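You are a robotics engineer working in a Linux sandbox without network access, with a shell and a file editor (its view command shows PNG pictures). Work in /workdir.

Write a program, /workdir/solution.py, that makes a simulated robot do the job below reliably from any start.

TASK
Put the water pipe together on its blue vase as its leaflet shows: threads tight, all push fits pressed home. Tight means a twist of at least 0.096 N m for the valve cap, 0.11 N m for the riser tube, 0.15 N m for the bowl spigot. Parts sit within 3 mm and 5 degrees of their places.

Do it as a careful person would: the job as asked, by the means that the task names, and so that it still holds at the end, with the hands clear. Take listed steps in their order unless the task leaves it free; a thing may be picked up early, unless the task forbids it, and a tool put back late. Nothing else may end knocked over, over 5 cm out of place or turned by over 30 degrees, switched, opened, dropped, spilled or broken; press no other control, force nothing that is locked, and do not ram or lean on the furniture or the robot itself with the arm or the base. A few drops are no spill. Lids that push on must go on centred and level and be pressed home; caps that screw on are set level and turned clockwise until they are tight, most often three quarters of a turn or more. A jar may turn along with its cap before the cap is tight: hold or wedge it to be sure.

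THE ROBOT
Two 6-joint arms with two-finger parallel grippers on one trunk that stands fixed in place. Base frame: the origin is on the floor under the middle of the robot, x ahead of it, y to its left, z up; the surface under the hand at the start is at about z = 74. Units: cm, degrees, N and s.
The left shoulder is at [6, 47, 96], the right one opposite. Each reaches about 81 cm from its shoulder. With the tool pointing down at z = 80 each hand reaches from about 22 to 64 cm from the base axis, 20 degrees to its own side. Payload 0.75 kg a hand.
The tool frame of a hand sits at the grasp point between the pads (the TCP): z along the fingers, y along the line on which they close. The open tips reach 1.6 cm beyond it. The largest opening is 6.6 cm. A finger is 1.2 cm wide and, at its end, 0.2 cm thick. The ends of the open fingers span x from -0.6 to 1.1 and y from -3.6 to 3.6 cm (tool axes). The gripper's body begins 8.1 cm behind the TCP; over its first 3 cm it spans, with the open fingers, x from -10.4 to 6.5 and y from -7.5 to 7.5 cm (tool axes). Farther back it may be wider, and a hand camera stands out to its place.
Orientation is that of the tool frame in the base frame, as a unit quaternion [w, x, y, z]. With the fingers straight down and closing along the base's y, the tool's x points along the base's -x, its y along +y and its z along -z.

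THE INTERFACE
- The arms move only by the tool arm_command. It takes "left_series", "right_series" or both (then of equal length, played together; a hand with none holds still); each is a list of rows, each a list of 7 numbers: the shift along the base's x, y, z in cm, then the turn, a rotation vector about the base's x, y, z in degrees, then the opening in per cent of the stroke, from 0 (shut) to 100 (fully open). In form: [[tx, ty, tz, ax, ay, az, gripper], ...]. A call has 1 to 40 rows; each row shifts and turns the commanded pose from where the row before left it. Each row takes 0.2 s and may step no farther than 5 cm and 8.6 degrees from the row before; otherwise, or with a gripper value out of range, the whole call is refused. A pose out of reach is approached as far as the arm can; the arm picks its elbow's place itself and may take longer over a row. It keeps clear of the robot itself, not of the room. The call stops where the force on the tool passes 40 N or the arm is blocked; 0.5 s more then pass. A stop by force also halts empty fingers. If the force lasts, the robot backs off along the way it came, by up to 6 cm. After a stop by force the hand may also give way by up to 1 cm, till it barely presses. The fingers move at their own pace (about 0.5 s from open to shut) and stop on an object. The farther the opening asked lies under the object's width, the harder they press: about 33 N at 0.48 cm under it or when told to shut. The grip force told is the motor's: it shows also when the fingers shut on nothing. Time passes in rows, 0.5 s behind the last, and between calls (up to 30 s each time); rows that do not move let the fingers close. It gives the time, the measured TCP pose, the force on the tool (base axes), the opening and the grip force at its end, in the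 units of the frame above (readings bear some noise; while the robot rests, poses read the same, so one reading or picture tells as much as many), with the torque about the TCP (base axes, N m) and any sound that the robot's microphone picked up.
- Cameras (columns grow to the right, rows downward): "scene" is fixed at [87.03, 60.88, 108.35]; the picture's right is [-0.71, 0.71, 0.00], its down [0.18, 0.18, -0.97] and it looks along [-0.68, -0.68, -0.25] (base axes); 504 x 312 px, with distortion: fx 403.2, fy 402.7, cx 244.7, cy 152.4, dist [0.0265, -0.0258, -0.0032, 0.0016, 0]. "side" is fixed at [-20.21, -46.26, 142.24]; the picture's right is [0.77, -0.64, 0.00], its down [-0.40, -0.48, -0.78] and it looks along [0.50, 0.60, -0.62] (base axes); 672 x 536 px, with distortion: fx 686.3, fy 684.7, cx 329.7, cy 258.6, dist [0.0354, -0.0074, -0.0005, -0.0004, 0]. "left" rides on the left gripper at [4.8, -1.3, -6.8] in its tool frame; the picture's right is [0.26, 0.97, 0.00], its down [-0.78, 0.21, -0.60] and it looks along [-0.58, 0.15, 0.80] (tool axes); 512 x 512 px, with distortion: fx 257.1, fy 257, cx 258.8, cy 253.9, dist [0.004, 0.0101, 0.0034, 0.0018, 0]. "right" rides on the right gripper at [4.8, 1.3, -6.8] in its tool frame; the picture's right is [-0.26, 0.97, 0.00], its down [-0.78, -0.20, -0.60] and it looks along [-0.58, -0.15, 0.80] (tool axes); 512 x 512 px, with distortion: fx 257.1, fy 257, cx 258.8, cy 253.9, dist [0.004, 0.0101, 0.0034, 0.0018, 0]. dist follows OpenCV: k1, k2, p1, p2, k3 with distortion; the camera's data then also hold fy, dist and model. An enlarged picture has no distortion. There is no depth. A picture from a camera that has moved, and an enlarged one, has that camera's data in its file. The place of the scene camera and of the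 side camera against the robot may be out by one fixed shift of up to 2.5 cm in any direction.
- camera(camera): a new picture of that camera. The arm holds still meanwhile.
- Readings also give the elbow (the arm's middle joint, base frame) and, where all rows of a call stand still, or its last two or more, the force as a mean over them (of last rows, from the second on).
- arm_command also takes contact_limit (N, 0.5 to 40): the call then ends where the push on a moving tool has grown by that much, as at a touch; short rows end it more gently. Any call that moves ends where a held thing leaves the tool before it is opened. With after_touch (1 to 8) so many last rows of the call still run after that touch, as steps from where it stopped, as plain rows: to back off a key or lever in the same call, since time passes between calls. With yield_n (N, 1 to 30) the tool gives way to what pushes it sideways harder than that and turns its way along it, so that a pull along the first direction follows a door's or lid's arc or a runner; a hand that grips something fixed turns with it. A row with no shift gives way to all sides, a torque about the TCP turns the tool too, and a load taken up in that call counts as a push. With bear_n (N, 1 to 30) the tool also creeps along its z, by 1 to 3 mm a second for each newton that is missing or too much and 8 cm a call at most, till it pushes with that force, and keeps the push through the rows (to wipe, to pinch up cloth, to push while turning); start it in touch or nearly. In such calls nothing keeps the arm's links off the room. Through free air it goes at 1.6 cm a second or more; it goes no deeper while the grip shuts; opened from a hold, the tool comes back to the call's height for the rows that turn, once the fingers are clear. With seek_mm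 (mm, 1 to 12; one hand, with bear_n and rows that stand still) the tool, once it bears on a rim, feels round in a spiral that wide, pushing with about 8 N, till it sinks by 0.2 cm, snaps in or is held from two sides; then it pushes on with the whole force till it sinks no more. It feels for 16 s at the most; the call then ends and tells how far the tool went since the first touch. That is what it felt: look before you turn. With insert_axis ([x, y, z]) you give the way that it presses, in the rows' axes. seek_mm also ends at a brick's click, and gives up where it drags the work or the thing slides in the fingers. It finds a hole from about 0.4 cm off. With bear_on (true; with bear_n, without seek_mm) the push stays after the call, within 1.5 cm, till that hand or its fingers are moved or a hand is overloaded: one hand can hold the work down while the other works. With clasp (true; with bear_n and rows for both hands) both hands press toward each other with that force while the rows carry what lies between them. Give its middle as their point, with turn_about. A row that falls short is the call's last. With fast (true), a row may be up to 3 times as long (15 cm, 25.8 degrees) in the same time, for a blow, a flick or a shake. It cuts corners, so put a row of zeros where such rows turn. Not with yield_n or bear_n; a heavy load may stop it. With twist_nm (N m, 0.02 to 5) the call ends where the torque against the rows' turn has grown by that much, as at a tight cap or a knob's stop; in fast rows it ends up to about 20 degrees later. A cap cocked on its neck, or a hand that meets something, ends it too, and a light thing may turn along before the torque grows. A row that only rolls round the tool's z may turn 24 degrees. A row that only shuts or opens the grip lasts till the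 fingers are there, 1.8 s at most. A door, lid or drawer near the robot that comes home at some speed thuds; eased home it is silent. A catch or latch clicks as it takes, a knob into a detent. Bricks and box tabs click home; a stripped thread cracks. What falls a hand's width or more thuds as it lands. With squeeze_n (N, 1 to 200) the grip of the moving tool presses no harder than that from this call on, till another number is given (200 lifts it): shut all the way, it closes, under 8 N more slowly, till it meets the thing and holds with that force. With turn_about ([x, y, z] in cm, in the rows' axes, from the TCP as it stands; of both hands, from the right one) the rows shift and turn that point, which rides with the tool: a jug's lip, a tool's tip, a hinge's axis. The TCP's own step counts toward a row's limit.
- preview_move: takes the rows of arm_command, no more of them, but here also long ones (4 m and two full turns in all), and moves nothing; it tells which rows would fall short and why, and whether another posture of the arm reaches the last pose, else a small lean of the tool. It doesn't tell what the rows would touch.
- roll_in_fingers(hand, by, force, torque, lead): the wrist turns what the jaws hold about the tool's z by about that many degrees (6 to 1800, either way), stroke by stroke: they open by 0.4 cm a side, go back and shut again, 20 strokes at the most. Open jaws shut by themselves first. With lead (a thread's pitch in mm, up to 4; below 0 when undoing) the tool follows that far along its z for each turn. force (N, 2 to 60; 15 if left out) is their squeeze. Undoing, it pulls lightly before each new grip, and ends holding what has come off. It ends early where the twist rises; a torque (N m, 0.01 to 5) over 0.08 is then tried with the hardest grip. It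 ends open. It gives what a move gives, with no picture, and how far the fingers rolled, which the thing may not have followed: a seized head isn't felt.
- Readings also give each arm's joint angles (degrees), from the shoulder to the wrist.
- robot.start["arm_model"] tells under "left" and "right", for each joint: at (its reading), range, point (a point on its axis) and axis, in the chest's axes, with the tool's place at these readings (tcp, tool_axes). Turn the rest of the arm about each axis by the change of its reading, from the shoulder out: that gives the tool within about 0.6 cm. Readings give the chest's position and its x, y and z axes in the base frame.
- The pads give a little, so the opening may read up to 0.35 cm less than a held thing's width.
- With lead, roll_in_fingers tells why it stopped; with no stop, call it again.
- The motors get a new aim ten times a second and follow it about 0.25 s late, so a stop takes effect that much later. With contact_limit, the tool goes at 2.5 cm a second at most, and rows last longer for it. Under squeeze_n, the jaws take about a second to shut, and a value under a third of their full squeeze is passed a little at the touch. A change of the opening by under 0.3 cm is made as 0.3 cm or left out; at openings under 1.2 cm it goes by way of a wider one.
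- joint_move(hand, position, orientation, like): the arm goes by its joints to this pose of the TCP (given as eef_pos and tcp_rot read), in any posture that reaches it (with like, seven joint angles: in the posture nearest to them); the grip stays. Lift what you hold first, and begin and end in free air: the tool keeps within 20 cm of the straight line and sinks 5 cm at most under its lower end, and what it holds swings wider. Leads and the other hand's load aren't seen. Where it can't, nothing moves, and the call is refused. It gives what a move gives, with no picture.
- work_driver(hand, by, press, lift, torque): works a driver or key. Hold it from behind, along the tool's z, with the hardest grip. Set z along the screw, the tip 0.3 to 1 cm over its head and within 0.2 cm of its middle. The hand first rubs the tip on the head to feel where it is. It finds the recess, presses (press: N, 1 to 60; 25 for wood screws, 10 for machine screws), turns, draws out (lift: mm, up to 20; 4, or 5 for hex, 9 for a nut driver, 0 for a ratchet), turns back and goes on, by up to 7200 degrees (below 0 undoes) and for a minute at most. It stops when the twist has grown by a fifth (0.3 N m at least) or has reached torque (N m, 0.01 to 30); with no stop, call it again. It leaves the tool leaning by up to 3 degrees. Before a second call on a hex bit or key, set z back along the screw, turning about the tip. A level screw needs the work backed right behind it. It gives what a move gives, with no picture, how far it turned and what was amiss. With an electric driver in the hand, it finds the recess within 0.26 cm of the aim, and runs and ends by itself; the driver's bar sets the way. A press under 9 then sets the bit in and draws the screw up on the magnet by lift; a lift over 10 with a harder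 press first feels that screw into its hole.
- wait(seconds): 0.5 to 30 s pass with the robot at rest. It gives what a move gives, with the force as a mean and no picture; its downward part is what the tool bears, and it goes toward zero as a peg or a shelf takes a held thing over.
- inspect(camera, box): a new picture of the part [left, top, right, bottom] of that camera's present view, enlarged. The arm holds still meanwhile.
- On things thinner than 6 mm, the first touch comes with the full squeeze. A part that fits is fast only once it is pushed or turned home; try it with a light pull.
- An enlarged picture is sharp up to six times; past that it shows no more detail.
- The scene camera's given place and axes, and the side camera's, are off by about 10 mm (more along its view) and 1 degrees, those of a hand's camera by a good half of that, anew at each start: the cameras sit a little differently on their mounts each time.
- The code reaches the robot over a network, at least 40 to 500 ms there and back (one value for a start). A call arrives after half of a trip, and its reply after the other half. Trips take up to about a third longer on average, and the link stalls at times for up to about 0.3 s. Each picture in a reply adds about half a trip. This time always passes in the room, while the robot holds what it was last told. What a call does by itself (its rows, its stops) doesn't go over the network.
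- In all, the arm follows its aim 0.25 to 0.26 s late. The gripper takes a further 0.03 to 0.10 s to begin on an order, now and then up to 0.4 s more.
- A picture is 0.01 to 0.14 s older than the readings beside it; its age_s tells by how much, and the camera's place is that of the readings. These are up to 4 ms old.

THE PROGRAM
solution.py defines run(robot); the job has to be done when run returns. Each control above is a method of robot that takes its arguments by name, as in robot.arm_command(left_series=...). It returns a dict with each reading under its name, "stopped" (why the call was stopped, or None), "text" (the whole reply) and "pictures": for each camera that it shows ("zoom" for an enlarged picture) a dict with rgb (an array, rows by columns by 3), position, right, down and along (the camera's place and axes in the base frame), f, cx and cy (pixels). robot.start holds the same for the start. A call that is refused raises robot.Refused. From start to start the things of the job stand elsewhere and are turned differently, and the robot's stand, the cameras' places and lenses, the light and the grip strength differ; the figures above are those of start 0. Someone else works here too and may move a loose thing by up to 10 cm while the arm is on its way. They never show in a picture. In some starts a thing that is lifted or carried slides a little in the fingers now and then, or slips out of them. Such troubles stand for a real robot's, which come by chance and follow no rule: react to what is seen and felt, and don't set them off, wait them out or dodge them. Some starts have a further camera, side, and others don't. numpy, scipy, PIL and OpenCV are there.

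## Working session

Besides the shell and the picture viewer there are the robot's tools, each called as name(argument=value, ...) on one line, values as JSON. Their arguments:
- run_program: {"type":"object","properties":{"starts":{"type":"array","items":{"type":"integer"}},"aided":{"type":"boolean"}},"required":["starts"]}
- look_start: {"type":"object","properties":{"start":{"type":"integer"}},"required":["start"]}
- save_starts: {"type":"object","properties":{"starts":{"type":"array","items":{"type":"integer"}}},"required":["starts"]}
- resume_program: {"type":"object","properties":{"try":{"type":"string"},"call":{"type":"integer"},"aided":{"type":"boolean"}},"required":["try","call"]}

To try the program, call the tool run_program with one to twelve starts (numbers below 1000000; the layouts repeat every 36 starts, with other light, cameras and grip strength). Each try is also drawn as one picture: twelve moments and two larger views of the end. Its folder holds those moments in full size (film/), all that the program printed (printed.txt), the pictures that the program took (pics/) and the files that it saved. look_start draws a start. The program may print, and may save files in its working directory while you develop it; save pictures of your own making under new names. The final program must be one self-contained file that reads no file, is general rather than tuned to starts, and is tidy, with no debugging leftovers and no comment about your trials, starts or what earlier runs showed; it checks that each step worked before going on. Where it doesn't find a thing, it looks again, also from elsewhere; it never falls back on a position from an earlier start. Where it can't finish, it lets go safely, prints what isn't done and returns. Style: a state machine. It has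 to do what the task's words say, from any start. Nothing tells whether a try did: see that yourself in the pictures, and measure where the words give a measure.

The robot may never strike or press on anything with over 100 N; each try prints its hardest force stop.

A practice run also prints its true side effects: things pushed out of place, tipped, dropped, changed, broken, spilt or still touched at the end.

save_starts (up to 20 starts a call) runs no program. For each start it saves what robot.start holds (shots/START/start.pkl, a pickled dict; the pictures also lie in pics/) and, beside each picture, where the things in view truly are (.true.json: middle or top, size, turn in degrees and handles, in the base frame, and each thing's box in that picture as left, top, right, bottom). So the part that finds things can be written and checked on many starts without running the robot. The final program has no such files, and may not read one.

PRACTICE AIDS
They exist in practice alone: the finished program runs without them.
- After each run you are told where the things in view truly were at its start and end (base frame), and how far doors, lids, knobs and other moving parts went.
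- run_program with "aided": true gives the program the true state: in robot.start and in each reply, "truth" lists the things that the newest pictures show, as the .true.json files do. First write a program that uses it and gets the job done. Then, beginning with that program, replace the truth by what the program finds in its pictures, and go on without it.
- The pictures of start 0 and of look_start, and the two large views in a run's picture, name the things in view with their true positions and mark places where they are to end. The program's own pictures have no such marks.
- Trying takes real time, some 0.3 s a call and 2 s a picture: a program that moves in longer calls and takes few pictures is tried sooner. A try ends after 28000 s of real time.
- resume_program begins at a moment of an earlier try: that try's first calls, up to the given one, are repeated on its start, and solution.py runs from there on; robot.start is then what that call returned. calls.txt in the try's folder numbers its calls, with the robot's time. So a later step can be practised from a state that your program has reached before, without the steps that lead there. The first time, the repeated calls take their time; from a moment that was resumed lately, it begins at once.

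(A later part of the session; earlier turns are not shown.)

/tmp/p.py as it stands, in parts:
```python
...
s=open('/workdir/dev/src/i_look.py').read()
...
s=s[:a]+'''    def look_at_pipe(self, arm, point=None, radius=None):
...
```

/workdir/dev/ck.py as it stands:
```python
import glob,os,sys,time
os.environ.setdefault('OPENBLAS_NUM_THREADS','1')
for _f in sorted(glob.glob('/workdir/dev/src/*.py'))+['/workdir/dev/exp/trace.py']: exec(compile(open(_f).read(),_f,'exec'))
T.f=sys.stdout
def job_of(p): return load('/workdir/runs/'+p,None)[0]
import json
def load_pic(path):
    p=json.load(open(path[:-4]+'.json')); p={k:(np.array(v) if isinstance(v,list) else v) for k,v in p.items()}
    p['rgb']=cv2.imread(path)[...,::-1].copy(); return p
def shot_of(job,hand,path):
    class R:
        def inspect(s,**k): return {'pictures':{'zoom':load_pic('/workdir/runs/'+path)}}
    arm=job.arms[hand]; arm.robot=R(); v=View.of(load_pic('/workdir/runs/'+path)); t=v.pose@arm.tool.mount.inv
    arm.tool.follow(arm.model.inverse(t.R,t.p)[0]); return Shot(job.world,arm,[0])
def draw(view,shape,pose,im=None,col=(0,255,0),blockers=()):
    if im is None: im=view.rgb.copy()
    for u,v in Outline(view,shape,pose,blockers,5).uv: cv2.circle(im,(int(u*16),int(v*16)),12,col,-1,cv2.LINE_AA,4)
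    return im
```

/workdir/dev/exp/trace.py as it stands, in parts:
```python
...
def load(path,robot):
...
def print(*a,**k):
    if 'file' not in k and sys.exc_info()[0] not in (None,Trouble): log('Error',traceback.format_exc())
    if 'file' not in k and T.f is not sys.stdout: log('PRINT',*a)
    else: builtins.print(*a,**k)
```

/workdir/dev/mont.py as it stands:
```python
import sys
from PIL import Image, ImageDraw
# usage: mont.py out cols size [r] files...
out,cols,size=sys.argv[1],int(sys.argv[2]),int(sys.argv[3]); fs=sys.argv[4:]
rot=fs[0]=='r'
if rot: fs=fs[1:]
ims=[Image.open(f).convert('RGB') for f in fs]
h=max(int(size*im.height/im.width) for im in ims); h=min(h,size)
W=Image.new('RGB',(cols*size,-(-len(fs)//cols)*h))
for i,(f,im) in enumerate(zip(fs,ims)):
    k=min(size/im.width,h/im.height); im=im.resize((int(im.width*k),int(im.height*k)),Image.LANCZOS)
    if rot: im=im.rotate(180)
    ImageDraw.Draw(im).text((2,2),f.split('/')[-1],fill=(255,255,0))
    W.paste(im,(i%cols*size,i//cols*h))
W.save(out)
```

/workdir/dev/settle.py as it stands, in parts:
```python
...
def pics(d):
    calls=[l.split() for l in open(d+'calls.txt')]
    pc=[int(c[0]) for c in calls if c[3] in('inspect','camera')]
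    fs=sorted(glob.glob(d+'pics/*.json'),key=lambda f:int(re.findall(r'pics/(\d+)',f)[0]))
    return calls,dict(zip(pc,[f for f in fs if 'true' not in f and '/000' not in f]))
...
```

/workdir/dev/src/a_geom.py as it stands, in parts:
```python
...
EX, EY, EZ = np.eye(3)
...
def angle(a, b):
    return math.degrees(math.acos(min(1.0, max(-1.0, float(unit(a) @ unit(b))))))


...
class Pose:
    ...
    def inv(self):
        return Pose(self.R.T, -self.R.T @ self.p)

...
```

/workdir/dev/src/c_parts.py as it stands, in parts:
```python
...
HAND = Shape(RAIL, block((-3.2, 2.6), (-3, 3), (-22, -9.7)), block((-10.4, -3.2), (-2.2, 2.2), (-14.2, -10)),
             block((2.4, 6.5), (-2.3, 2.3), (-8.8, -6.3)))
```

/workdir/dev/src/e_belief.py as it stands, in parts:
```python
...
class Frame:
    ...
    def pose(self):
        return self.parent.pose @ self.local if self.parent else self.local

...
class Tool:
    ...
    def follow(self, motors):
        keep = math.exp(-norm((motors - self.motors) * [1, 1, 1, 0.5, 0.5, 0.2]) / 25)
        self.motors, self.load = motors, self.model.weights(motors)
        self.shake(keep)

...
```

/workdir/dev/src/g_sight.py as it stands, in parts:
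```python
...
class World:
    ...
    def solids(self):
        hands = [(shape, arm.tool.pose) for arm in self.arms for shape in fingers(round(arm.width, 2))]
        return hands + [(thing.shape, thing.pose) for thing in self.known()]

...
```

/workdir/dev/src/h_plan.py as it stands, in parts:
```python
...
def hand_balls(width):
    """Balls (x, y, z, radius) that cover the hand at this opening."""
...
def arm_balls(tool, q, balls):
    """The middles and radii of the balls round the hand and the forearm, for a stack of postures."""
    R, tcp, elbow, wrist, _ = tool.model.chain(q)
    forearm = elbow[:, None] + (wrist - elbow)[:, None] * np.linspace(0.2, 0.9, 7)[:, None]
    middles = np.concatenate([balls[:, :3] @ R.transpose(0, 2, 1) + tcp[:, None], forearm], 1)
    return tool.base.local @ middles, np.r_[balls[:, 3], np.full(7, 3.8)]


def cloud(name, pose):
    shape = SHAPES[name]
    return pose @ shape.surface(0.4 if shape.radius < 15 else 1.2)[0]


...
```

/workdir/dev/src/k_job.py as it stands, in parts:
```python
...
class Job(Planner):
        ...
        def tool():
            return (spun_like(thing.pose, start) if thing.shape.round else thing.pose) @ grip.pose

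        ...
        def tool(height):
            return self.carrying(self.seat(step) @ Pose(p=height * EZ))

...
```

```bash
cd /workdir/dev; grep -n "collar" ../runs/042_start91/log.txt | head -12 | cut -c1-170; ls ../runs/042_start91/ | grep "fit.*collar" | head -8; cd ../runs/042_start91; python3 ../../dev/mont.py /tmp/t.png 5 260 $(ls fit*collar* | head -5); cd ../../dev;  W=175 ./rg 042_start98 1170 1261 | cut -c1-175
```

```text
25:68   FOUND r collar 0.65 weak 0.5 [ 39.7  -28.33  73.15] t170.8 TRUE [41.3, -27.8, 75.3] t0 y-97
65:196   check l collar False 0.24 0.49 -1 [ 40.07 -28.91  73.3 ] t174.5 TRUE [41.3, -27.8, 75.3] t0 y-97
66:197   check l collar False 0.15 0.45 -1 [ 40.07 -28.91  73.3 ] t174.5 TRUE [41.3, -27.8, 75.3] t0 y-97
1050:958 STATE choose collar 1908s cpu 374 285M
1051:958 ERRAND right collar 9.74 [34.27 -0.97 86.47] [ 0.   -0.27] tilts 5.35 68.76
1052:958 STATE take collar 1908s cpu 375 285M
1054:960   check r collar ok 0.54 1.0 5 [ 40.24 -28.85  73.28] t176.8 TRUE [41.3, -27.8, 75.3] t0 y-97
1056:962   check r collar ok 0.41 1.0 0 [ 40.22 -28.8   73.27] t177.2 TRUE [41.3, -27.8, 75.3] t0 y-97
1062:968   check r collar ok 0.52 0.96 0 [ 40.   -28.86  77.47] t175.2 loc [0.19 0.03 1.2 ] TRUE [41.1, -27.9, 79.6] t1 y-97
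1063:968 STATE carry collar 1930s cpu 376 285M
1064:968 ERRAND right collar 7.71 [34.24 -0.96 86.45] [0.11 0.01] tilts 3.16 71.55
1065:968 STATE offer collar 1930s cpu 376 285M
fit_0068_0012_found_collar.jpg
fit_0196_0018_collar.jpg
fit_0197_0019_collar.jpg
fit_0960_0187_collar.jpg
fit_0962_0188_collar.jpg
fit_0968_0189_collar.jpg
fit_0971_0190_collar.jpg
fit_0973_0191_collar.jpg
1170 r 8 [36. -24.26 81.77] F [0.7 -0.1 1.8] w 6.59 0.0 miss [0.8 -0.8 0.3]
1171 r head ok 0.72 1.0 0 [35.69 -21.72 76.63] t0.5 TRUE [34.8 -22.6 76.6] t0
1172 r 5 [35.51 -23.63 80.27] F [0.7 0.1 1.9] w 6.59 0.0 miss [-0.2 0.2 -0.3]
1173 r 4 [35.4 -23.49 79.76] F [2. -1. 1.8] w 6.59 0.1 miss [0.2 -0.3 0.2]
1174 r 1 [35.38 -23.49 79.75] F [2.5 -0.7 6.8] w 5.22 33.2 
1175 r 6 [35.12 -23.52 84.15] F [0. -1.3 -4.5] w 5.22 33.4 miss [-2.5 -0.4 -0.6]
1176 r head ok 0.63 1.0 0 [35.32 -21.76 81.07] t3.2 loc [-1.26 -0.2 5.45] TRUE [34.5 -22.7 81.1] t1
1176 STATE carry head 2098s cpu 352 313M
1176 ERRAND right head 2.12 fit [0.14 4.53] tilts 23.51 21.79
1176 STATE fit head 2098s cpu 352 313M
1177 r 35 [36.99 -12.85 106.34] F [-0.2 -1.3 -1.5] w 5.22 33.1 
1178 pipe dis74 [37.48 -10.63] 104 [36.9 -11.5 83.0] 103.0 t0
1178 r head ok 0.62 1.0 0 [37.41 -10.65 103.34] t0.8 loc [-1.26 -0.18 5.45] TRUE [36.8 -11.6 103.3] t3
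1179 l 16 [31.44 -0.45 99.59] F [2. -4.4 -2.8] w 6.55 0.1 
1180 pipe vas60 col63 ora64 val55 bla73 hub61 dis73 ris?56 hos53 [37.49 -10.62] 104 [36.9 -11.5 83.0] 103.0 t0
1180 l head ok 0.8 0.58 6 [37.33 -10.58 103.3] t2.3 loc [-1.33 -0.09 5.43] TRUE [36.8 -11.6 103.3] t3
1181 pipe ora70 dis77 [37.49 -10.62] 104 [36.9 -11.5 83.0] 103.0 t0
1181 l head ok 0.83 0.93 3 [37.34 -10.59 103.29] t2.7 loc [-1.35 -0.07 5.43] TRUE [36.8 -11.6 103.3] t3
1182 r 6 [37.17 -12.77 105.29] F [0.3 0. 1.8] w 5.22 33.1 miss [-0.3 0.7 2.7]
1183 r 4 [37.21 -12.74 105.1] F [0.3 1.2 1.5] w 5.22 33.3 miss [0.4 1.1 0.8]
1184 l 16 [31.23 -0.3 99.49] F [1.9 -3.4 -3.6] w 6.55 0.0 
1185 pipe vas59 col61 ora57 val54 bla77 hub60 dis73 ris?48 hos54 [37.48 -10.62] 104 [36.9 -11.5 83.0] 103.0 t0
1185 l head ok 0.75 0.8 1 [37.5 -10.45 102.08] t0.3 loc [-1.36 -0.07 5.42] TRUE [37.0 -11.5 102.1] t1
1186 pipe ora69 dis75 [37.48 -10.62] 104 [36.9 -11.5 83.0] 103.0 t0
1186 l head ok 0.79 0.93 2 [37.5 -10.46 102.07] t0.4 loc [-1.37 -0.06 5.42] TRUE [37.0 -11.5 102.0] t1
1187 r 5 [37.19 -12.94 104.29] F [5.8 6.3 0.4] w 5.22 33.0 miss [0.2 -0.9 -2.4]
1188 r 5 [37.15 -12.94 104.52] F [-2. -2.5 -4.5] w 5.22 32.7 miss [-0.1 -0.8 -0.1]
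1189 pipe dis74 [37.49 -10.62] 104 [36.9 -11.5 83.0] 103.0 t0
1189 r head ok 0.63 1.0 1 [37.57 -10.68 101.54] t0.9 loc [-1.33 -0.02 5.43] TRUE [36.9 -11.6 101.5] t0
1190 pipe bow?61 ora65 dis76 [37.49 -10.62] 104 [36.9 -11.5 83.0] 103.0 t0
1190 l head ok 0.84 0.94 3 [37.56 -10.69 101.58] t0.6 loc [-1.35 -0.03 5.4] TRUE [36.9 -11.6 101.6] t1
1191 r 5 [37.14 -12.9 104.36] F [3.7 2.4 0.8] w 5.22 32.7 miss [-0.1 0. 0.8]
1192 r 5 [37.16 -12.79 103.64] F [-1.1 -0.7 2.2] w 5.25 33.1 miss [-0.3 0.7 1.8]
1193 pipe ora77 dis75 [37.51 -10.59] 104 [36.9 -11.5 83.0] 103.0 t0
1193 l head ok 0.78 0.93 0 [37.45 -10.48 100.71] t0.4 loc [-1.34 -0.03 5.43] TRUE [36.9 -11.5 100.7] t1
1194 r 2 [37.17 -12.75 103.4] F [-1.4 -1.8 6.] w 5.25 33.2 miss [-0.4 0.4 4.7]
1195 pipe bow?64 ora77 dis75 [37.51 -10.57] 104 [36.9 -11.5 83.0] 103.0 t0
1195 l head ok 0.75 0.93 0 [37.47 -10.47 100.46] t0.2 loc [-1.36 -0.02 5.43] TRUE [36.9 -11.5 100.4] t0
1196 r 1 [37.18 -12.78 103.38] F [0.6 0.5 -0.4] w 6.33 0.2 
1197 r 9 [37.61 -14.28 107.01] F [0.2 -0.2 -3.1] w 6.33 0.1 miss [0.9 0.7 -0.5]
1198 pipe bow?61 ora76 dis76 [37.47 -10.61] 104 [36.9 -11.5 83.0] 103.0 t0
1198 l head ok 0.79 1.0 0 [37.45 -10.54 100.44] t0.3 loc [0.01 -0.02 1.39] TRUE [36.9 -11.5 100.4] t1
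1198 STATE choose head 2138s cpu 362 313M
1198 STATE fasten head 2138s cpu 362 313M
1198 STATE press head 2138s cpu 362 313M
1199 r 40 [36.73 -11.82 107.22] F [-4.5 -4.5 -2.9] w 4.74 0.1 
1200 r 3 [36.73 -11.8 107.23] F [-4.6 -4.6 -2.9] w 4.74 0.0 
1201 pipe dis77 [37.42 -10.59] 104 [36.9 -11.5 83.0] 103.0 t0
1201 r head ok 0.79 1.0 1 [37.43 -10.56 100.43] t0.3 loc [-0.02 0.02 1.38] TRUE [36.9 -11.5 100.4] t1
1202 r 7 [36.74 -11.79 105.26] F [6.4 7. 2.2] w 4.74 0.2 miss [-0.5 -0. 0.2]
1203 r 3 [36.75 -11.73 104.91] F [6.9 6.2 3.8] w 4.74 0.1 miss [-0.3 0.8 1.9]
1204 r 4 [36.77 -11.76 104.73] F [-1.9 -0.4 0.7] w 4.77 0.5 
1205 r 4 [36.74 -11.73 104.59] F [-2.4 -3.7 6.3] w 4.77 0.2 
1206 r 4 [36.77 -11.73 104.5] F [1.7 3. 14.8] w 4.77 0.6 
1207 r 4 [36.74 -11.74 104.11] F [3.8 4.2 15.4] w 4.77 0.7 {'heard': 'snap'}
1208 r 4 [36.7 -11.78 104.1] F [3.1 3.5 22.] w 4.77 0.7 {'heard': 'pop'}
1209 r 3 [36.7 -11.78 104.1] F [3.3 5.3 24.5] w 4.77 1.1 {'heard': 'snap'}
1210 r 3 [36.69 -11.79 104.1] F [2.9 4.9 28.1] w 4.77 1.0 
1211 r 10 [36.72 -11.74 104.12] F [-2.1 -0.9 -1.8] w 4.74 0.0 
1212 r 8 [36.82 -11.88 107.87] F [-5.4 -5.5 -4.2] w 4.74 0.0 miss [0.4 -0.8 -1.5]
1212 STATE confirm head 2166s cpu 363 313M
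1212 STATE press head 2166s cpu 363 313M
1213 r 35 [38.07 -15.63 91.55] F [1.6 -0.2 2.] w 3.85 0.0 
1214 Z ball 87.5/88.2/88.9 colla 89.2/90.5/91.8 bead 91.8/93.3/94.8 dish 94.8/95.6/96.4 white 82.9/84.2/85.4 hub 76.9/83.0/89.0 valve 87.6/88.6/89.6 black 88.0/88.9/89.8 hose 
1214 pipe whi67 col58 bea60 val48 hub53 dis?77 [37.37 -10.57] 104 [36.9 -11.5 83.0] 103.0 t0
1214 r head ok 0.77 0.41 1 [37.37 -10.51 99.97] t1.0 loc [0.02 -0.05 0.92] TRUE [36.9 -11.5 99.8] t0
1215 Z ball 87.5/88.2/88.9 colla 89.2/90.5/91.8 bead 91.8/93.3/94.8 dish 94.8/95.6/96.4 white 82.9/84.2/85.4 hub 76.9/83.0/89.0 valve 87.6/88.6/89.6 black 88.0/88.9/89.8 hose 
1215 r hub ok 0.54 0.29 2 [37.37 -10.57 82.94] t0.1 loc [0.03 0. -6.03] TRUE [36.9 -11.5 83.0] t0
1216 r 5 [37.56 -14.12 90.4] F [-4.6 -1.8 1.1] w 3.85 0.0 miss [-0.4 -0.8 -0.2]
1217 r 5 [37.29 -12.84 89.68] F [-4.1 -1.6 2.6] w 3.85 0.0 miss [-0.3 -0.6 -0.1]
1218 r 3 [37.51 -12.64 89.63] F [-2.4 -2.9 4.1] w 3.85 0.1 miss [1.9 1.4 4.6]
1219 r 4 [37.48 -12.74 89.62] F [0.2 -0.4 6.7] w 3.85 0.0 
1220 r 4 [37.51 -12.75 89.62] F [2.8 0.6 10.6] w 3.85 0.0 
1221 r 4 [37.48 -12.76 89.62] F [1.2 0.7 16.4] w 3.85 0.0 
1222 r 4 [37.45 -12.76 89.62] F [1.3 0.7 22.1] w 3.85 0.0 
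1223 r 4 [37.43 -12.76 89.62] F [-0.5 1.5 26.7] w 3.85 0.0 
1224 r 4 [37.37 -12.74 89.64] F [-0.6 -0.5 31.6] w 3.85 0.2 
1225 r 13 [37.42 -12.71 89.66] F [-1.3 -0.7 0.1] w 3.85 0.0 
1226 r 9 [38.12 -16.06 92.15] F [5.5 2. -3.5] w 3.85 0.1 miss [0.9 0.9 1.7]
1226 STATE confirm head 2195s cpu 366 313M
1227 pipe vas65 col56 bow?45 ora72 val48 bla77 hub60 dis78 ris?55 hos55 [37.47 -10.61] 104 [36.9 -11.5 83.0] 102.0 t0
1227 l head ok 0.76 1.0 6 [37.39 -10.65 100.02] t2.9 loc [-0.04 0.02 0.97] TRUE [36.7 -11.6 100.0] t3
1228 pipe col68 bow?56 ora80 val52 dis79 [37.47 -10.61] 104 [36.9 -11.5 83.0] 102.0 t0
1228 l head ok 0.8 1.0 1 [37.37 -10.63 100.03] t3.0 loc [-0.02 0. 0.98] TRUE [36.7 -11.6 100.0] t3
1228 CONFIRM head True 0.19 3.03 0
1228 STATE choose lid 2195s cpu 369 313M
1228 ERRAND right lid 7.74 fit [0. 2.8] tilts 47.96 47.9
1228 STATE take lid 2195s cpu 369 313M
1229 r 28 [56.9 -4.72 81.09] F [-6.8 -5.6 2.1] w 3.26 0.1 
1230 r lid ok 0.66 1.0 1 [58.93 0.78 75.61] t0.2 TRUE [58.6 -0.7 75.6] t0
1231 r 7 [57.88 -3.28 79.42] F [-8. -4.8 3.3] w 3.26 0.0 miss [1.1 -3.1 0.8]
1232 r lid ok 0.64 1.0 0 [58.93 0.78 75.61] t0.2 TRUE [58.6 -0.7 75.6] t0
1233 r 5 [58.22 -1.75 78.25] F [-7.9 -6.5 2.7] w 3.26 0.0 miss [-0.8 1.5 0.]
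1234 r 4 [58.47 -1.56 77.95] F [-7.9 -6.7 2.6] w 3.26 0.0 miss [-0.2 -0.7 0.9]
1235 r 1 [58.47 -1.58 77.93] F [-7.2 -4.8 3.3] w 1.55 33.1 
1236 r 7 [58.39 -1.6 82.14] F [8.3 5. -4.6] w 1.55 32.9 miss [-0.8 0.2 -2.7]
1237 r lid ok 0.54 0.94 0 [58.87 0.78 79.87] t0.4 loc [2.22 -0.02 3.21] TRUE [58.5 -0.7 79.9] t0
1237 STATE carry lid 2212s cpu 371 313M
1237 ERRAND right lid 2.61 fit [-0.21 2.77] tilts 47.75 47.98
1237 STATE fit lid 2212s cpu 371 313M
1238 r 34 [36.48 -12.66 108.15] F [4.1 3.9 1.2] w 1.55 32.8 
1239 pipe hea73!17 [37.31 -10.71] 104 [36.9 -11.5 83.0] 102.0 t0
1239 r lid ok 0.56 0.93 0 [37.33 -10.59 106.16] t0.8 loc [2.21 -0.03 3.22] TRUE [36.8 -11.6 106.3] t1
1240 l 17 [33.97 -3.31 102.71] F [-2.6 5.2 0.8] w 6.55 0.1 
1241 pipe vas70!12 hea72!19 bow?55 ora?64 dis75 hos?40 [37.41 -10.62] 104 [36.9 -11.5 83.0] 102.0 t0
1241 l lid ok 0.46 0.9 6 [37.36 -10.53 106.31] t0.4 loc [2.25 -0.01 3.19] TRUE [36.7 -11.6 106.3] t1
1242 pipe hea79 dis88 [37.42 -10.63] 104 [36.9 -11.5 83.0] 102.0 t0
1242 l lid ok 0.5 0.9 3 [37.35 -10.56 106.31] t0.6 loc [2.27 -0.01 3.16] TRUE [36.7 -11.6 106.3] t1
1243 r 5 [36.23 -12.83 107.08] F [4. 3.8 1.7] w 1.55 33.1 miss [-0.5 0.3 0.5]
1244 l 16 [33.73 -3.44 102.85] F [0.7 -1.6 -3.5] w 6.55 0.0 
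1245 pipe vas71 hea77 bow?56 ora?56 dis75 hos?44 [37.42 -10.61] 104 [36.9 -11.5 83.0] 102.0 t0
1245 l lid ok 0.6 0.85 2 [37.14 -10.68 105.26] t1.6 loc [2.28 -0.01 3.16] TRUE [36.5 -11.7 105.2] t2
1246 pipe hea81 [37.42 -10.6] 104 [36.9 -11.5 83.0] 102.0 t0
1246 l lid ok 0.58 0.86 1 [37.14 -10.69 105.24] t1.5 loc [2.28 -0.01 3.16] TRUE [36.5 -11.7 105.2] t2
1247 r 5 [36.16 -12.72 106.63] F [-0.1 0. 2.5] w 1.55 32.9 miss [-1. 1. 0.8]
1248 pipe hea80 [37.42 -10.6] 104 [36.9 -11.5 83.0] 102.0 t0
1248 r lid ok 0.57 0.94 1 [37.08 -10.61 104.79] t2.0 loc [2.24 -0.01 3.18] TRUE [36.5 -11.6 104.8] t2
1249 pipe hea81 [37.42 -10.6] 104 [36.9 -11.5 83.0] 102.0 t0
1249 l lid ok 0.56 0.84 1 [37.09 -10.6 104.79] t1.8 loc [2.24 -0.01 3.18] TRUE [36.5 -11.6 104.8] t2
1250 r 4 [36.27 -12.87 106.37] F [0.5 0.4 2.8] w 1.55 33.5 miss [0.6 -0.1 0.3]
1251 r 4 [36.29 -12.92 105.51] F [1.4 0.6 2.7] w 1.55 32.9 miss [0.5 -0.7 -0.2]
1252 pipe hea84 dis90 [37.42 -10.61] 104 [36.9 -11.5 83.0] 102.0 t0
1252 l lid ok 0.66 0.72 1 [37.24 -10.79 103.71] t2.0 loc [2.3 -0.03 3.15] TRUE [36.6 -11.8 103.7] t2
1253 r 2 [36.21 -12.87 105.46] F [0.6 1.9 2.1] w 1.55 32.7 miss [-0.4 -0.4 -0.5]
1254 pipe hea85 dis91 [37.43 -10.6] 104 [36.9 -11.5 83.0] 102.0 t0
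1254 l lid ok 0.66 0.73 0 [37.18 -10.73 103.64] t2.0 loc [2.32 -0.04 3.16] TRUE [36.5 -11.7 103.6] t2
1255 r 1 [36.25 -12.79 105.45] F [0.4 1.3 2.] w 2.66 0.2 
1256 r 8 [33.94 -15.01 107.96] F [2.8 4.4 0.6] w 2.66 0.1 miss [0.1 -1.4 0.]
1257 pipe hea84 ora70 dis90 [37.43 -10.6] 105 [36.9 -11.5 83.0] 102.0 t0
1257 l lid ok 0.64 0.86 3 [37.17 -10.75 103.59] t2.7 loc [0.06 -0.05 4.52] TRUE [36.5 -11.7 103.6] t3
1257 STATE choose lid 2244s cpu 377 313M
1257 STATE fasten lid 2244s cpu 377 313M
1257 STATE confirm lid 2244s cpu 377 313M
1258 pipe vas73 hea77 bow?52 ora?56 dis79 hos?46 [37.45 -10.61] 105 [36.9 -11.5 83.0] 102.0 t0
1258 l lid ok 0.69 0.83 0 [37.2 -10.78 103.6] t2.7 loc [0.09 -0.04 4.53] TRUE [36.5 -11.7 103.6] t3
1259 pipe hea79 bow?60 ora70 dis80 [37.45 -10.61] 105 [36.9 -11.5 83.0] 102.0 t0
1259 l lid ok 0.66 0.89 1 [37.19 -10.78 103.59] t2.7 loc [0.09 -0.04 4.52] TRUE [36.5 -11.7 103.6] t3
1259 CONFIRM lid True 0.02 0.23 0
1259 STATE choose 2244s cpu 378 313M
1259 STATE finish 2244s cpu 378 313M
1260 l 33 [28.05 41.97 110.98] F [0. -0.8 -3.6] w 6.55 0.0 
1261 r 25 [27.59 -43.63 110.95] F [0.3 0.2 -1.5] w 2.66 0.0 
1261 PRINT The water pipe is put together.
```

View /tmp/t.png

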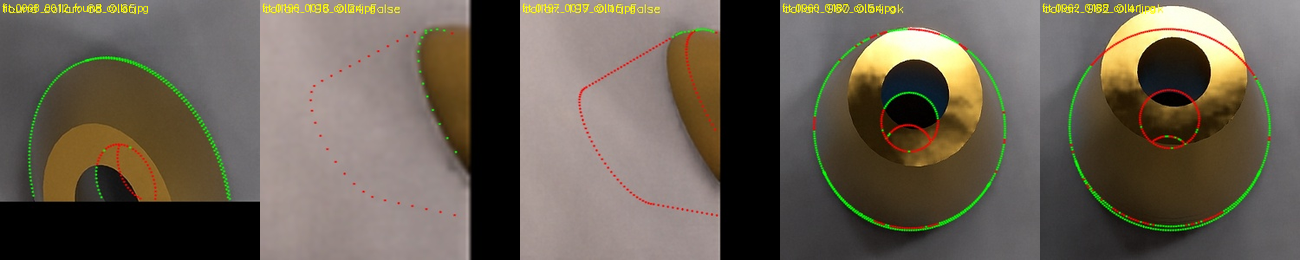

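```bash
cd /workdir/dev; ls ../runs/042_start98/ | grep "ck_12[12]"; cat > /tmp/t.py <<'E'
import sys; sys.path.insert(0,'/workdir/dev')
from ck import *
j=job_of('042_start98/ck_1212_press.pkl'); arm=j.arms[1]
f=open('/workdir/runs/042_start98/moves.pk','rb'); M=[]
try:
    while 1: M.append(pickle.load(f))
except EOFError: pass
trees={n:cKDTree(cloud(n,j.things[n].pose)) for n in('head','dish','bead','collar','hose spigot','valve cap')}
for m in M:
    if 1212<=m[0]<=1227 and m[1]=='right':
        n,_,_,_,a,aims,m0,m1=m[:8]; path=np.vstack([np.linspace(x,y,25) for x,y in zip([m0,*aims[:-1]],aims)]) if n in(1213,) else np.linspace(m0,m1,8)
        if n==1213: path=path+np.linspace(0,1,len(path))[:,None]*(m1-aims[-1])
        q=[]
        for mm in path: arm.tool.follow(mm); q.append(arm.tool.q.copy())
        P,r=arm_balls(arm.tool,np.array(q),hand_balls(3.85))
        out=[]
        for k,t in trees.items():
            g=t.query(P)[0]-r; i=np.unravel_index(g.argmin(),g.shape); out.append(f"{k[:4]} {g.min():.2f}@{i[0]}/{len(q)} b{i[1]}")
        print(n,round(angle(arm.tool.pose.axis,-EZ)),arm.tool.pose.R[:,0].round(1),*out)
print(hand_balls(3.85)[[24,25,26,27,28,29,30,31,32,65,66,67,68]])
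E
python3 /tmp/t.py; grep -h "CONFIRM \(head\|orange\|hose\|black\|hub\|white\).* True" ../runs/04[012]*/log.txt | awk '{n=$3; h=$(NF-2); t=$(NF-1); H[n]=H[n]" "h"/"t} END{for(k in H) print k,H[k]}'
```

```text
ck_1212_confirm.pkl
ck_1212_press.pkl
ck_1226_confirm.pkl
ck_1228_choose.pkl
ck_1228_take.pkl
1212 0 [ 0.7 -0.7  0. ] head -0.08@0/8 b38 dish 7.05@0/8 b33 bead 7.68@0/8 b1 coll 10.64@0/8 b1 hose 10.18@0/8 b33 valv 13.00@0/8 b2
1213 60 [ 0.1 -0.5 -0.9] head 3.17@0/275 b33 dish 1.05@124/275 b18 bead 2.21@124/275 b3 coll 1.65@124/275 b0 hose 5.90@124/275 b0 valv 0.91@274/275 b5
1216 60 [ 0.1 -0.5 -0.9] head 2.80@7/8 b65 dish 0.67@7/8 b51 bead 2.03@7/8 b42 coll 0.36@7/8 b33 hose 4.50@7/8 b33 valv 0.87@0/8 b5
1217 60 [ 0.1 -0.5 -0.9] head 1.57@7/8 b65 dish 0.64@2/8 b18 bead 1.78@7/8 b45 coll 0.23@5/8 b36 hose 3.51@7/8 b33 valv 0.95@0/8 b44
1218 61 [ 0.1 -0.5 -0.9] head 1.55@7/8 b32 dish 0.66@7/8 b19 bead 1.71@7/8 b15 coll 0.11@7/8 b6 hose 3.38@7/8 b0 valv 0.94@7/8 b17
1219 60 [ 0.1 -0.5 -0.9] head 1.53@7/8 b32 dish 0.66@0/8 b19 bead 1.71@0/8 b15 coll 0.11@0/8 b6 hose 3.38@0/8 b0 valv 0.94@0/8 b17
1220 60 [ 0.1 -0.5 -0.9] head 1.52@7/8 b32 dish 0.69@7/8 b19 bead 1.78@7/8 b12 coll 0.16@7/8 b6 hose 3.50@7/8 b0 valv 0.96@7/8 b17
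1221 60 [ 0.1 -0.5 -0.9] head 1.49@7/8 b32 dish 0.69@7/8 b19 bead 1.78@0/8 b12 coll 0.16@0/8 b6 hose 3.49@7/8 b0 valv 0.96@0/8 b17
1222 60 [ 0.1 -0.5 -0.9] head 1.49@0/8 b32 dish 0.69@0/8 b19 bead 1.78@0/8 b15 coll 0.18@0/8 b6 hose 3.49@0/8 b0 valv 0.98@0/8 b17
1223 60 [ 0.1 -0.5 -0.9] head 1.51@7/8 b32 dish 0.70@7/8 b19 bead 1.81@5/8 b15 coll 0.20@0/8 b6 hose 3.50@7/8 b0 valv 1.01@0/8 b17
1224 60 [ 0.1 -0.5 -0.9] head 1.49@7/8 b65 dish 0.70@0/8 b19 bead 1.81@0/8 b15 coll 0.22@0/8 b6 hose 3.50@0/8 b0 valv 1.03@0/8 b17
1225 60 [ 0.1 -0.5 -0.9] head 1.48@7/8 b32 dish 0.66@7/8 b19 bead 1.77@7/8 b15 coll 0.21@7/8 b6 hose 3.47@7/8 b0 valv 1.03@7/8 b17
1226 60 [ 0.1 -0.5 -0.9] head 1.48@0/8 b32 dish 0.43@2/8 b18 bead 1.74@1/8 b12 coll 0.14@1/8 b3 hose 3.47@0/8 b0 valv 0.96@2/8 b14
[[ -1.1   1.2  -8.5   2. ]
 [ -1.1   3.7  -8.5   2. ]
 [ -1.1   6.2  -8.5   2. ]
 [  1.1   1.2  -8.5   2. ]
 [  1.1   3.7  -8.5   2. ]
 [  1.1   6.2  -8.5   2. ]
 [  4.9   1.1  -7.5   2.3]
 [ -5.5   0.5 -12.    3.2]
 [ -8.2   0.5 -12.    3.2]
 [ -8.2  -0.5 -12.    3.2]
 [  0.    0.  -12.5   4. ]
 [  0.    0.  -16.    4. ]
 [  0.    0.  -19.5   4. ]]
orange  0.02/0.07 0.0/0.29 0.03/0.12 0.03/0.41 0.0/0.14 -0.02/0.42 -0.02/0.63 0.02/0.14 0.0/0.33 0.02/0.18 0.02/0.31 0.03/0.29 -0.02/0.3 0.03/0.31 0.03/0.4 0.04/0.28 0.03/0.09 -0.0/0.13 0.0/0.03
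hose  0.01/0.41 0.01/0.27 0.0/0.18 0.01/0.1 0.01/0.07 0.01/0.51 0.01/0.28 -0.0/0.45 -0.01/0.26 0.0/0.26 0.01/0.26 0.01/0.08 0.02/0.31 0.01/0.11 -0.0/0.34 0.01/0.18 0.0/0.08 0.0/0.42 0.0/0.27 0.0/0.2 0.02/0.19 -0.01/0.39 0.03/0.11 0.01/0.23 -0.01/0.48 0.01/0.16 -0.02/0.46 0.01/0.22
white  0.03/0.21 0.03/0.26 0.04/0.42 0.03/0.14 0.02/0.36 0.07/0.46 0.04/0.25 0.03/0.22 0.03/0.33 0.05/0.49 0.03/0.13 0.07/0.28 0.06/0.64 0.03/0.19 0.08/0.67 0.04/0.16 0.03/0.25 0.05/0.27 0.06/0.67 0.04/0.28 0.04/0.46 0.0/0.09 0.01/0.12 0.06/0.39 0.04/0.46 0.04/0.38 0.06/0.76 0.05/0.32 0.01/0.36 0.08/0.76
hub  -0.02/0.32 -0.02/1.46 -0.08/1.02 -0.05/0.11 -0.02/0.28 0.04/1.09 -0.06/1.21 0.05/1.72 0.01/0.44 -0.01/0.41 -0.02/1.61 -0.06/1.25 0.04/1.79 0.01/0.59 -0.16/2.82 -0.04/1.98 -0.06/1.06 -0.02/0.65 0.05/1.39 -0.02/0.99 0.05/0.79 0.08/2.02 -0.05/0.43 -0.02/0.92 0.01/0.48 -0.03/2.81 0.0/0.32 -0.14/2.82 -0.02/1.05
head  0.0/0.04 0.02/0.32 0.01/0.14 0.01/0.12 0.01/0.13 0.03/0.88 0.01/0.28 0.02/0.23 0.0/0.27 -0.01/0.14 0.08/2.69 0.03/0.16 0.02/0.16 0.03/1.18 -0.01/0.34 0.02/0.74 0.03/0.17 0.02/0.17 0.19/3.03
black  -0.0/0.12 0.01/0.34 -0.02/0.15 0.03/0.28 -0.01/0.15 0.01/0.26 0.06/0.3 0.01/0.76 0.03/0.34 -0.01/0.32 -0.02/1.19 0.03/0.2 0.01/0.36 0.01/0.2 0.01/0.22 0.01/0.28 -0.08/0.69 -0.0/0.2 0.0/0.44 0.01/1.05 -0.02/0.14 0.03/0.52 0.01/0.47 0.0/0.62 -0.17/0.25 0.01/0.29 0.02/0.15 0.02/0.44 -0.01/0.33
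```

```bash
cd /workdir/dev; python3 - <<'E'
from settle import pics
calls,P=pics('/workdir/runs/042_start98/')
import subprocess
fs=[P[n][:-4]+'png' for n in (1198,1214,1215,1227,1228,1259)]
import cv2,numpy as np
ims=[cv2.resize(cv2.imread(f)[::-1,::-1],(400,400)) for f in fs]
cv2.imwrite('/tmp/t.png',np.vstack([np.hstack(ims[:3]),np.hstack(ims[3:])]))
E
sed -n '1205,1228p' ../runs/042_start98/calls.txt | cut -c1-200 | head -5; grep -h "heard" ../runs/042_*/log.txt | awk '{print $1,$NF}' | tr -d "'}\n" | cut -c1-10; for d in ../runs/042_*; do echo $d $(grep "heard'\|STATE press" $d/log.txt | sed -e "s/.*STATE press \([a-z]*\).*/|\1/" -e "s/.*'heard': '\(.*\)'}.*/\1/" | tr '\n' ' '); done
```

```text
1205 2155.0 s arm_command
1206 2156.4 s arm_command
1207 2157.7 s arm_command
1208 2159.1 s arm_command
1209 2160.2 s arm_command
219 snap27
../runs/042_start100 |white snap |hub snap |black snap, pop |black snap |hose pop snap |hose snap |orange snap |head snap
../runs/042_start102 |white snap |hub snap |black snap, pop |black snap |hose pop snap |hose snap pop |bowl snap |orange snap pop snap |orange |head snap
../runs/042_start75 |white snap |hub snap |black snap, pop |black snap |hose pop snap |hose snap |orange snap |head snap
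../runs/042_start81 |white snap |hub snap |black snap, pop |black snap |hose pop snap |hose snap pop |bowl snap |orange snap pop snap |orange |head snap
../runs/042_start87 |white snap |hub snap |black snap, pop |black snap |hose pop snap |hose snap pop pop |riser snap |riser pop |collar snap pop |bowl snap |orange snap |head snap
../runs/042_start88 |white snap |hub snap |black snap |black
../runs/042_start90 |white snap |hub snap |black snap, pop |black snap |hose pop snap |hose snap pop |bowl snap |orange snap |head snap pop |head snap
../runs/042_start91 |white snap |hub snap |black snap |black |hose pop snap |hose snap pop
../runs/042_start96 |white snap |hub snap |black snap, pop |black snap |hose pop snap |hose snap pop |bowl snap |orange snap |head pop snap |head snap
../runs/042_start98 |white snap |hub snap |black snap, pop |black snap |hose pop snap |hose snap |orange snap |head snap pop snap |head
../runs/042_start99 |white snap
```

View /tmp/t.png

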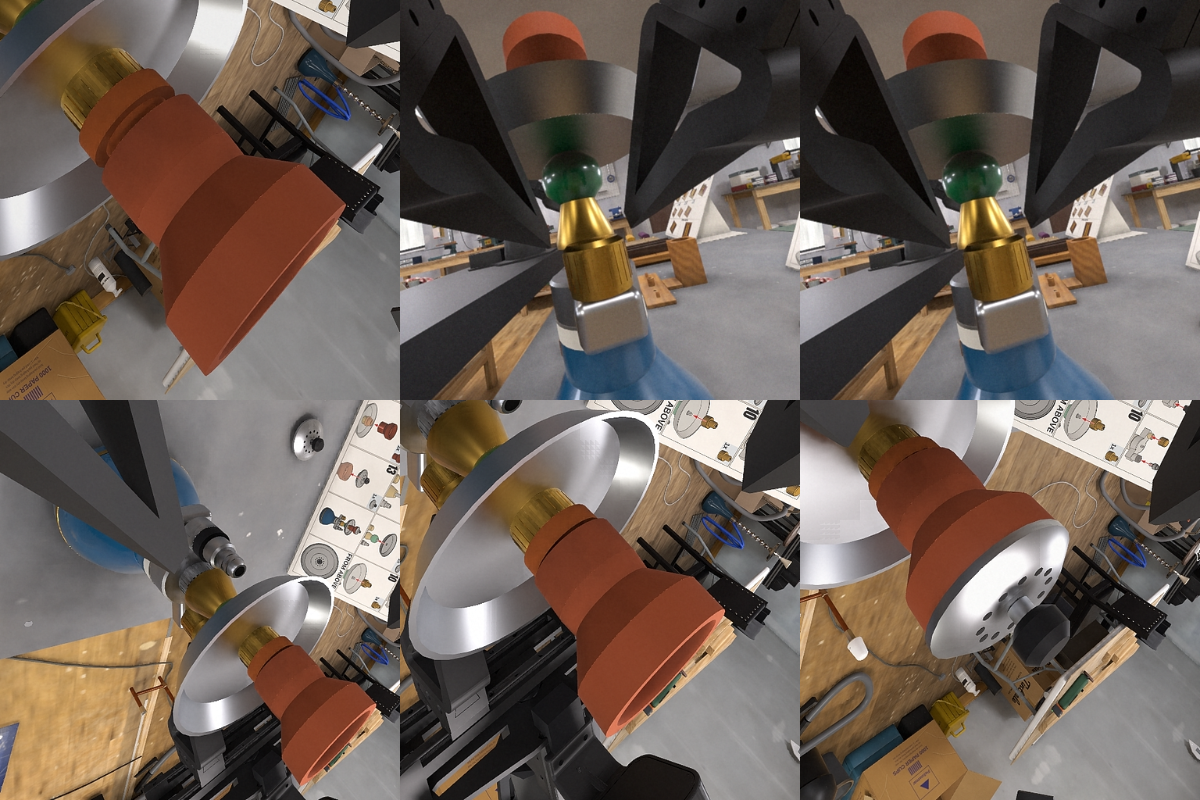

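```bash
cd /workdir/dev; ls ../runs/042_start98/pics | tail -4; grep -n "TRUE" ../runs/042_start98/log.txt | grep "orange\|bowl" | tail -3 | cut -c1-170; grep "^121[45] *  Z" ../runs/042_start98/log.txt | cut -c1-420; grep -l "CONFIRM head True 0.08 2.69\|CONFIRM head True 0.03 1.18" ../runs/04*/log.txt; for f in $(grep -l "CONFIRM head True 0.08 2.69\|CONFIRM head True 0.03 1.18" ../runs/04*/log.txt); do echo $f;  grep "STATE press head\|heard\| head ok\|CONFIRM head" $f | tail -9 | sed -e 's/loc \[[^]]*\]//' -e 's/\[[^]]*\] F/F/'| cut -c1-140; done; grep -h "CONFIRM head True" ../runs/042*/log.txt
```

```text
998_zoom.json
998_zoom.png
999_zoom.json
999_zoom.png
1438:1153   check r orange seal ok 0.67 0.94 0 [ 37.48 -10.51  97.56] t0.3 loc [0.01 0.   1.43] TRUE [36.9, -11.5, 97.5] t0 y59
1454:1166   check l orange seal ok 0.76 1.0 0 [ 37.49 -10.57  97.45] t0.3 loc [0.02 0.   1.31] TRUE [36.9, -11.5, 97.4] t0 y59
1457:1167   check l orange seal ok 0.81 1.0 0 [ 37.48 -10.56  97.44] t0.3 loc [0.02 0.   1.3 ] TRUE [36.9, -11.5, 97.4] t0 y59
1214   Z ball 87.5/88.2/88.9 colla 89.2/90.5/91.8 bead 91.8/93.3/94.8 dish 94.8/95.6/96.4 white 82.9/84.2/85.4 hub 76.9/83.0/89.0 valve 87.6/88.6/89.6 black 88.0/88.9/89.8 hose  88.5/90.6/92.6 riser 87.6/91.8/96.0 bowl  95.1/96.5/97.9 orang 96.4/97.4/98.4 head 97.2/99.8/102.4
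1215   Z ball 87.5/88.2/88.9 colla 89.2/90.5/91.8 bead 91.8/93.3/94.8 dish 94.8/95.6/96.4 white 82.9/84.2/85.4 hub 76.9/83.0/89.0 valve 87.6/88.6/89.6 black 88.0/88.9/89.8 hose  88.5/90.6/92.6 riser 87.6/91.8/96.0 bowl  95.1/96.5/97.9 orang 96.4/97.4/98.4 head 97.2/99.8/102.4
../runs/041_start61/log.txt
../runs/042_start75/log.txt
../runs/041_start61/log.txt
1315   check l head ok 0.7 0.85 1 [ 43.47 -15.21 100.58] t1.5  TRUE [43.7, -13.8, 100.5] t1 y126
1317   check l head ok 0.69 0.84 0 [ 43.45 -15.17 100.54] t1.3  TRUE [43.7, -13.8, 100.5] t1 y126
1320   check l head ok 0.72 1.0 1 [ 43.43 -15.21 100.54] t1.3  TRUE [43.6, -13.8, 100.5] t1 y126
1320 STATE press head 2674s cpu 462 285M
1322   check r head ok 0.68 1.0 0 [ 43.44 -15.23 100.53] t1.1  TRUE [43.6, -13.8, 100.5] t1 y126
1327    . arm_ r 5  F [ 1.4  0.  15.9] Mz -0.04 w 4.75 0.1  {'heard': 'snap'}
1334   check l head ok 0.64 1.0 5 [ 43.4  -15.26  99.95] t3.0  TRUE [43.6, -13.9, 99.9] t3 y126
1335   check l head ok 0.72 1.0 1 [ 43.39 -15.26  99.94] t2.9  TRUE [43.6, -13.9, 99.9] t3 y126
1335 CONFIRM head True 0.08 2.69 0
../runs/042_start75/log.txt
1112   check l head ok 0.71 0.81 0 [ 48.77 -23.57 100.73] t0.2  TRUE [48.6, -23.4, 100.7] t1 y122
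1114   check l head ok 0.7 0.81 0 [ 48.8  -23.54 100.43] t0.4  TRUE [48.6, -23.3, 100.4] t1 y122
1117   check l head ok 0.72 1.0 1 [ 48.72 -23.55 100.44] t0.6  TRUE [48.5, -23.4, 100.4] t1 y122
1117 STATE press head 2070s cpu 382 278M
1119   check r head ok 0.7 1.0 4 [ 48.72 -23.56 100.43] t0.4  TRUE [48.5, -23.4, 100.4] t1 y122
1126    . arm_ r 4  F [ 5.6  3.7 28.2] Mz 0.0 w 4.76 0.4  {'heard': 'snap'}
1131   check l head ok 0.64 1.0 3 [ 48.73 -23.58  99.92] t1.0  TRUE [48.5, -23.4, 99.8] t1 y122
1132   check l head ok 0.69 1.0 0 [ 48.72 -23.57  99.92] t1.1  TRUE [48.5, -23.4, 99.8] t1 y122
1132 CONFIRM head True 0.03 1.18 0
1222 CONFIRM head True 0.03 0.16 0
1350 CONFIRM head True 0.02 0.16 0
1132 CONFIRM head True 0.03 1.18 0
1254 CONFIRM head True -0.01 0.34 0
1320 CONFIRM head True 0.02 0.74 0
1244 CONFIRM head True 0.03 0.17 0
1185 CONFIRM head True 0.02 0.17 0
1228 CONFIRM head True 0.19 3.03 0
```

```bash
cd /workdir/dev; cat >> /tmp/t.py <<'E'
for m in M:
    if m[0] in(1217,1221,1224,1226) and m[1]=='right':
        arm.tool.follow(m[7]); P=arm.tool.pose.inv@cloud('head',j.things['head'].pose); D=arm.tool.pose.inv@cloud('dish',j.things['dish'].pose)
        H=ConvexHull(np.vstack([s.corners for s in HAND.solids[:3]])).equations
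        for Q in (P,D):
            g=(Q@H[:,:3].T+H[:,3]).max(1); print(m[0],g.min().round(2),Q[g.argmin()],Q[Q[:,2].argmin()])
E
python3 /tmp/t.py | tail -8; python3 - <<'E'
import cv2,numpy as np
from settle import pics
calls,P=pics('/workdir/runs/042_start98/')
import glob
print(glob.glob('/workdir/runs/042_start98/film/*')[:20])
a=cv2.imread('/workdir/start0/pics/000_scene.png'); b=cv2.imread('/workdir/start0/pics/000_side.png')
cv2.imwrite('/tmp/t.png',np.hstack([cv2.resize(a[20:200,100:400],(1000,600),interpolation=cv2.INTER_CUBIC)]))
E
```

```text
1217 1.99 [-10.94  -0.18  -8.08] [-10.94  -0.18  -8.08]
1217 0.13 [-3.7   0.07 -7.6 ] [-3.85  0.02 -7.65]
1221 1.9 [-10.94  -0.04  -8.18] [-10.94  -0.04  -8.18]
1221 0.05 [-3.69  0.24 -7.69] [-3.85  0.19 -7.74]
1224 1.89 [-10.94  -0.12  -8.19] [-10.94  -0.12  -8.19]
1224 0.03 [-3.7   0.16 -7.71] [-3.85  0.11 -7.75]
1226 5.76 [-10.44  -0.09  -3.94] [-10.44  -0.09  -3.94]
1226 3.89 [-3.19  0.2  -3.46] [-3.35  0.15 -3.51]
['/workdir/runs/042_start98/film/03_195s.png', '/workdir/runs/042_start98/film/05_510s.png', '/workdir/runs/042_start98/film/11_2259s.png', '/workdir/runs/042_start98/film/06_792s.png', '/workdir/runs/042_start98/film/07_1027s.png', '/workdir/runs/042_start98/film/00_0s.png', '/workdir/runs/042_start98/film/10_1837s.png', '/workdir/runs/042_start98/film/04_325s.png', '/workdir/runs/042_start98/film/02_126s.png', '/workdir/runs/042_start98/film/01_65s.png', '/workdir/runs/042_start98/film/08_1270s.png', '/workdir/runs/042_start98/film/09_1485s.png']
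```

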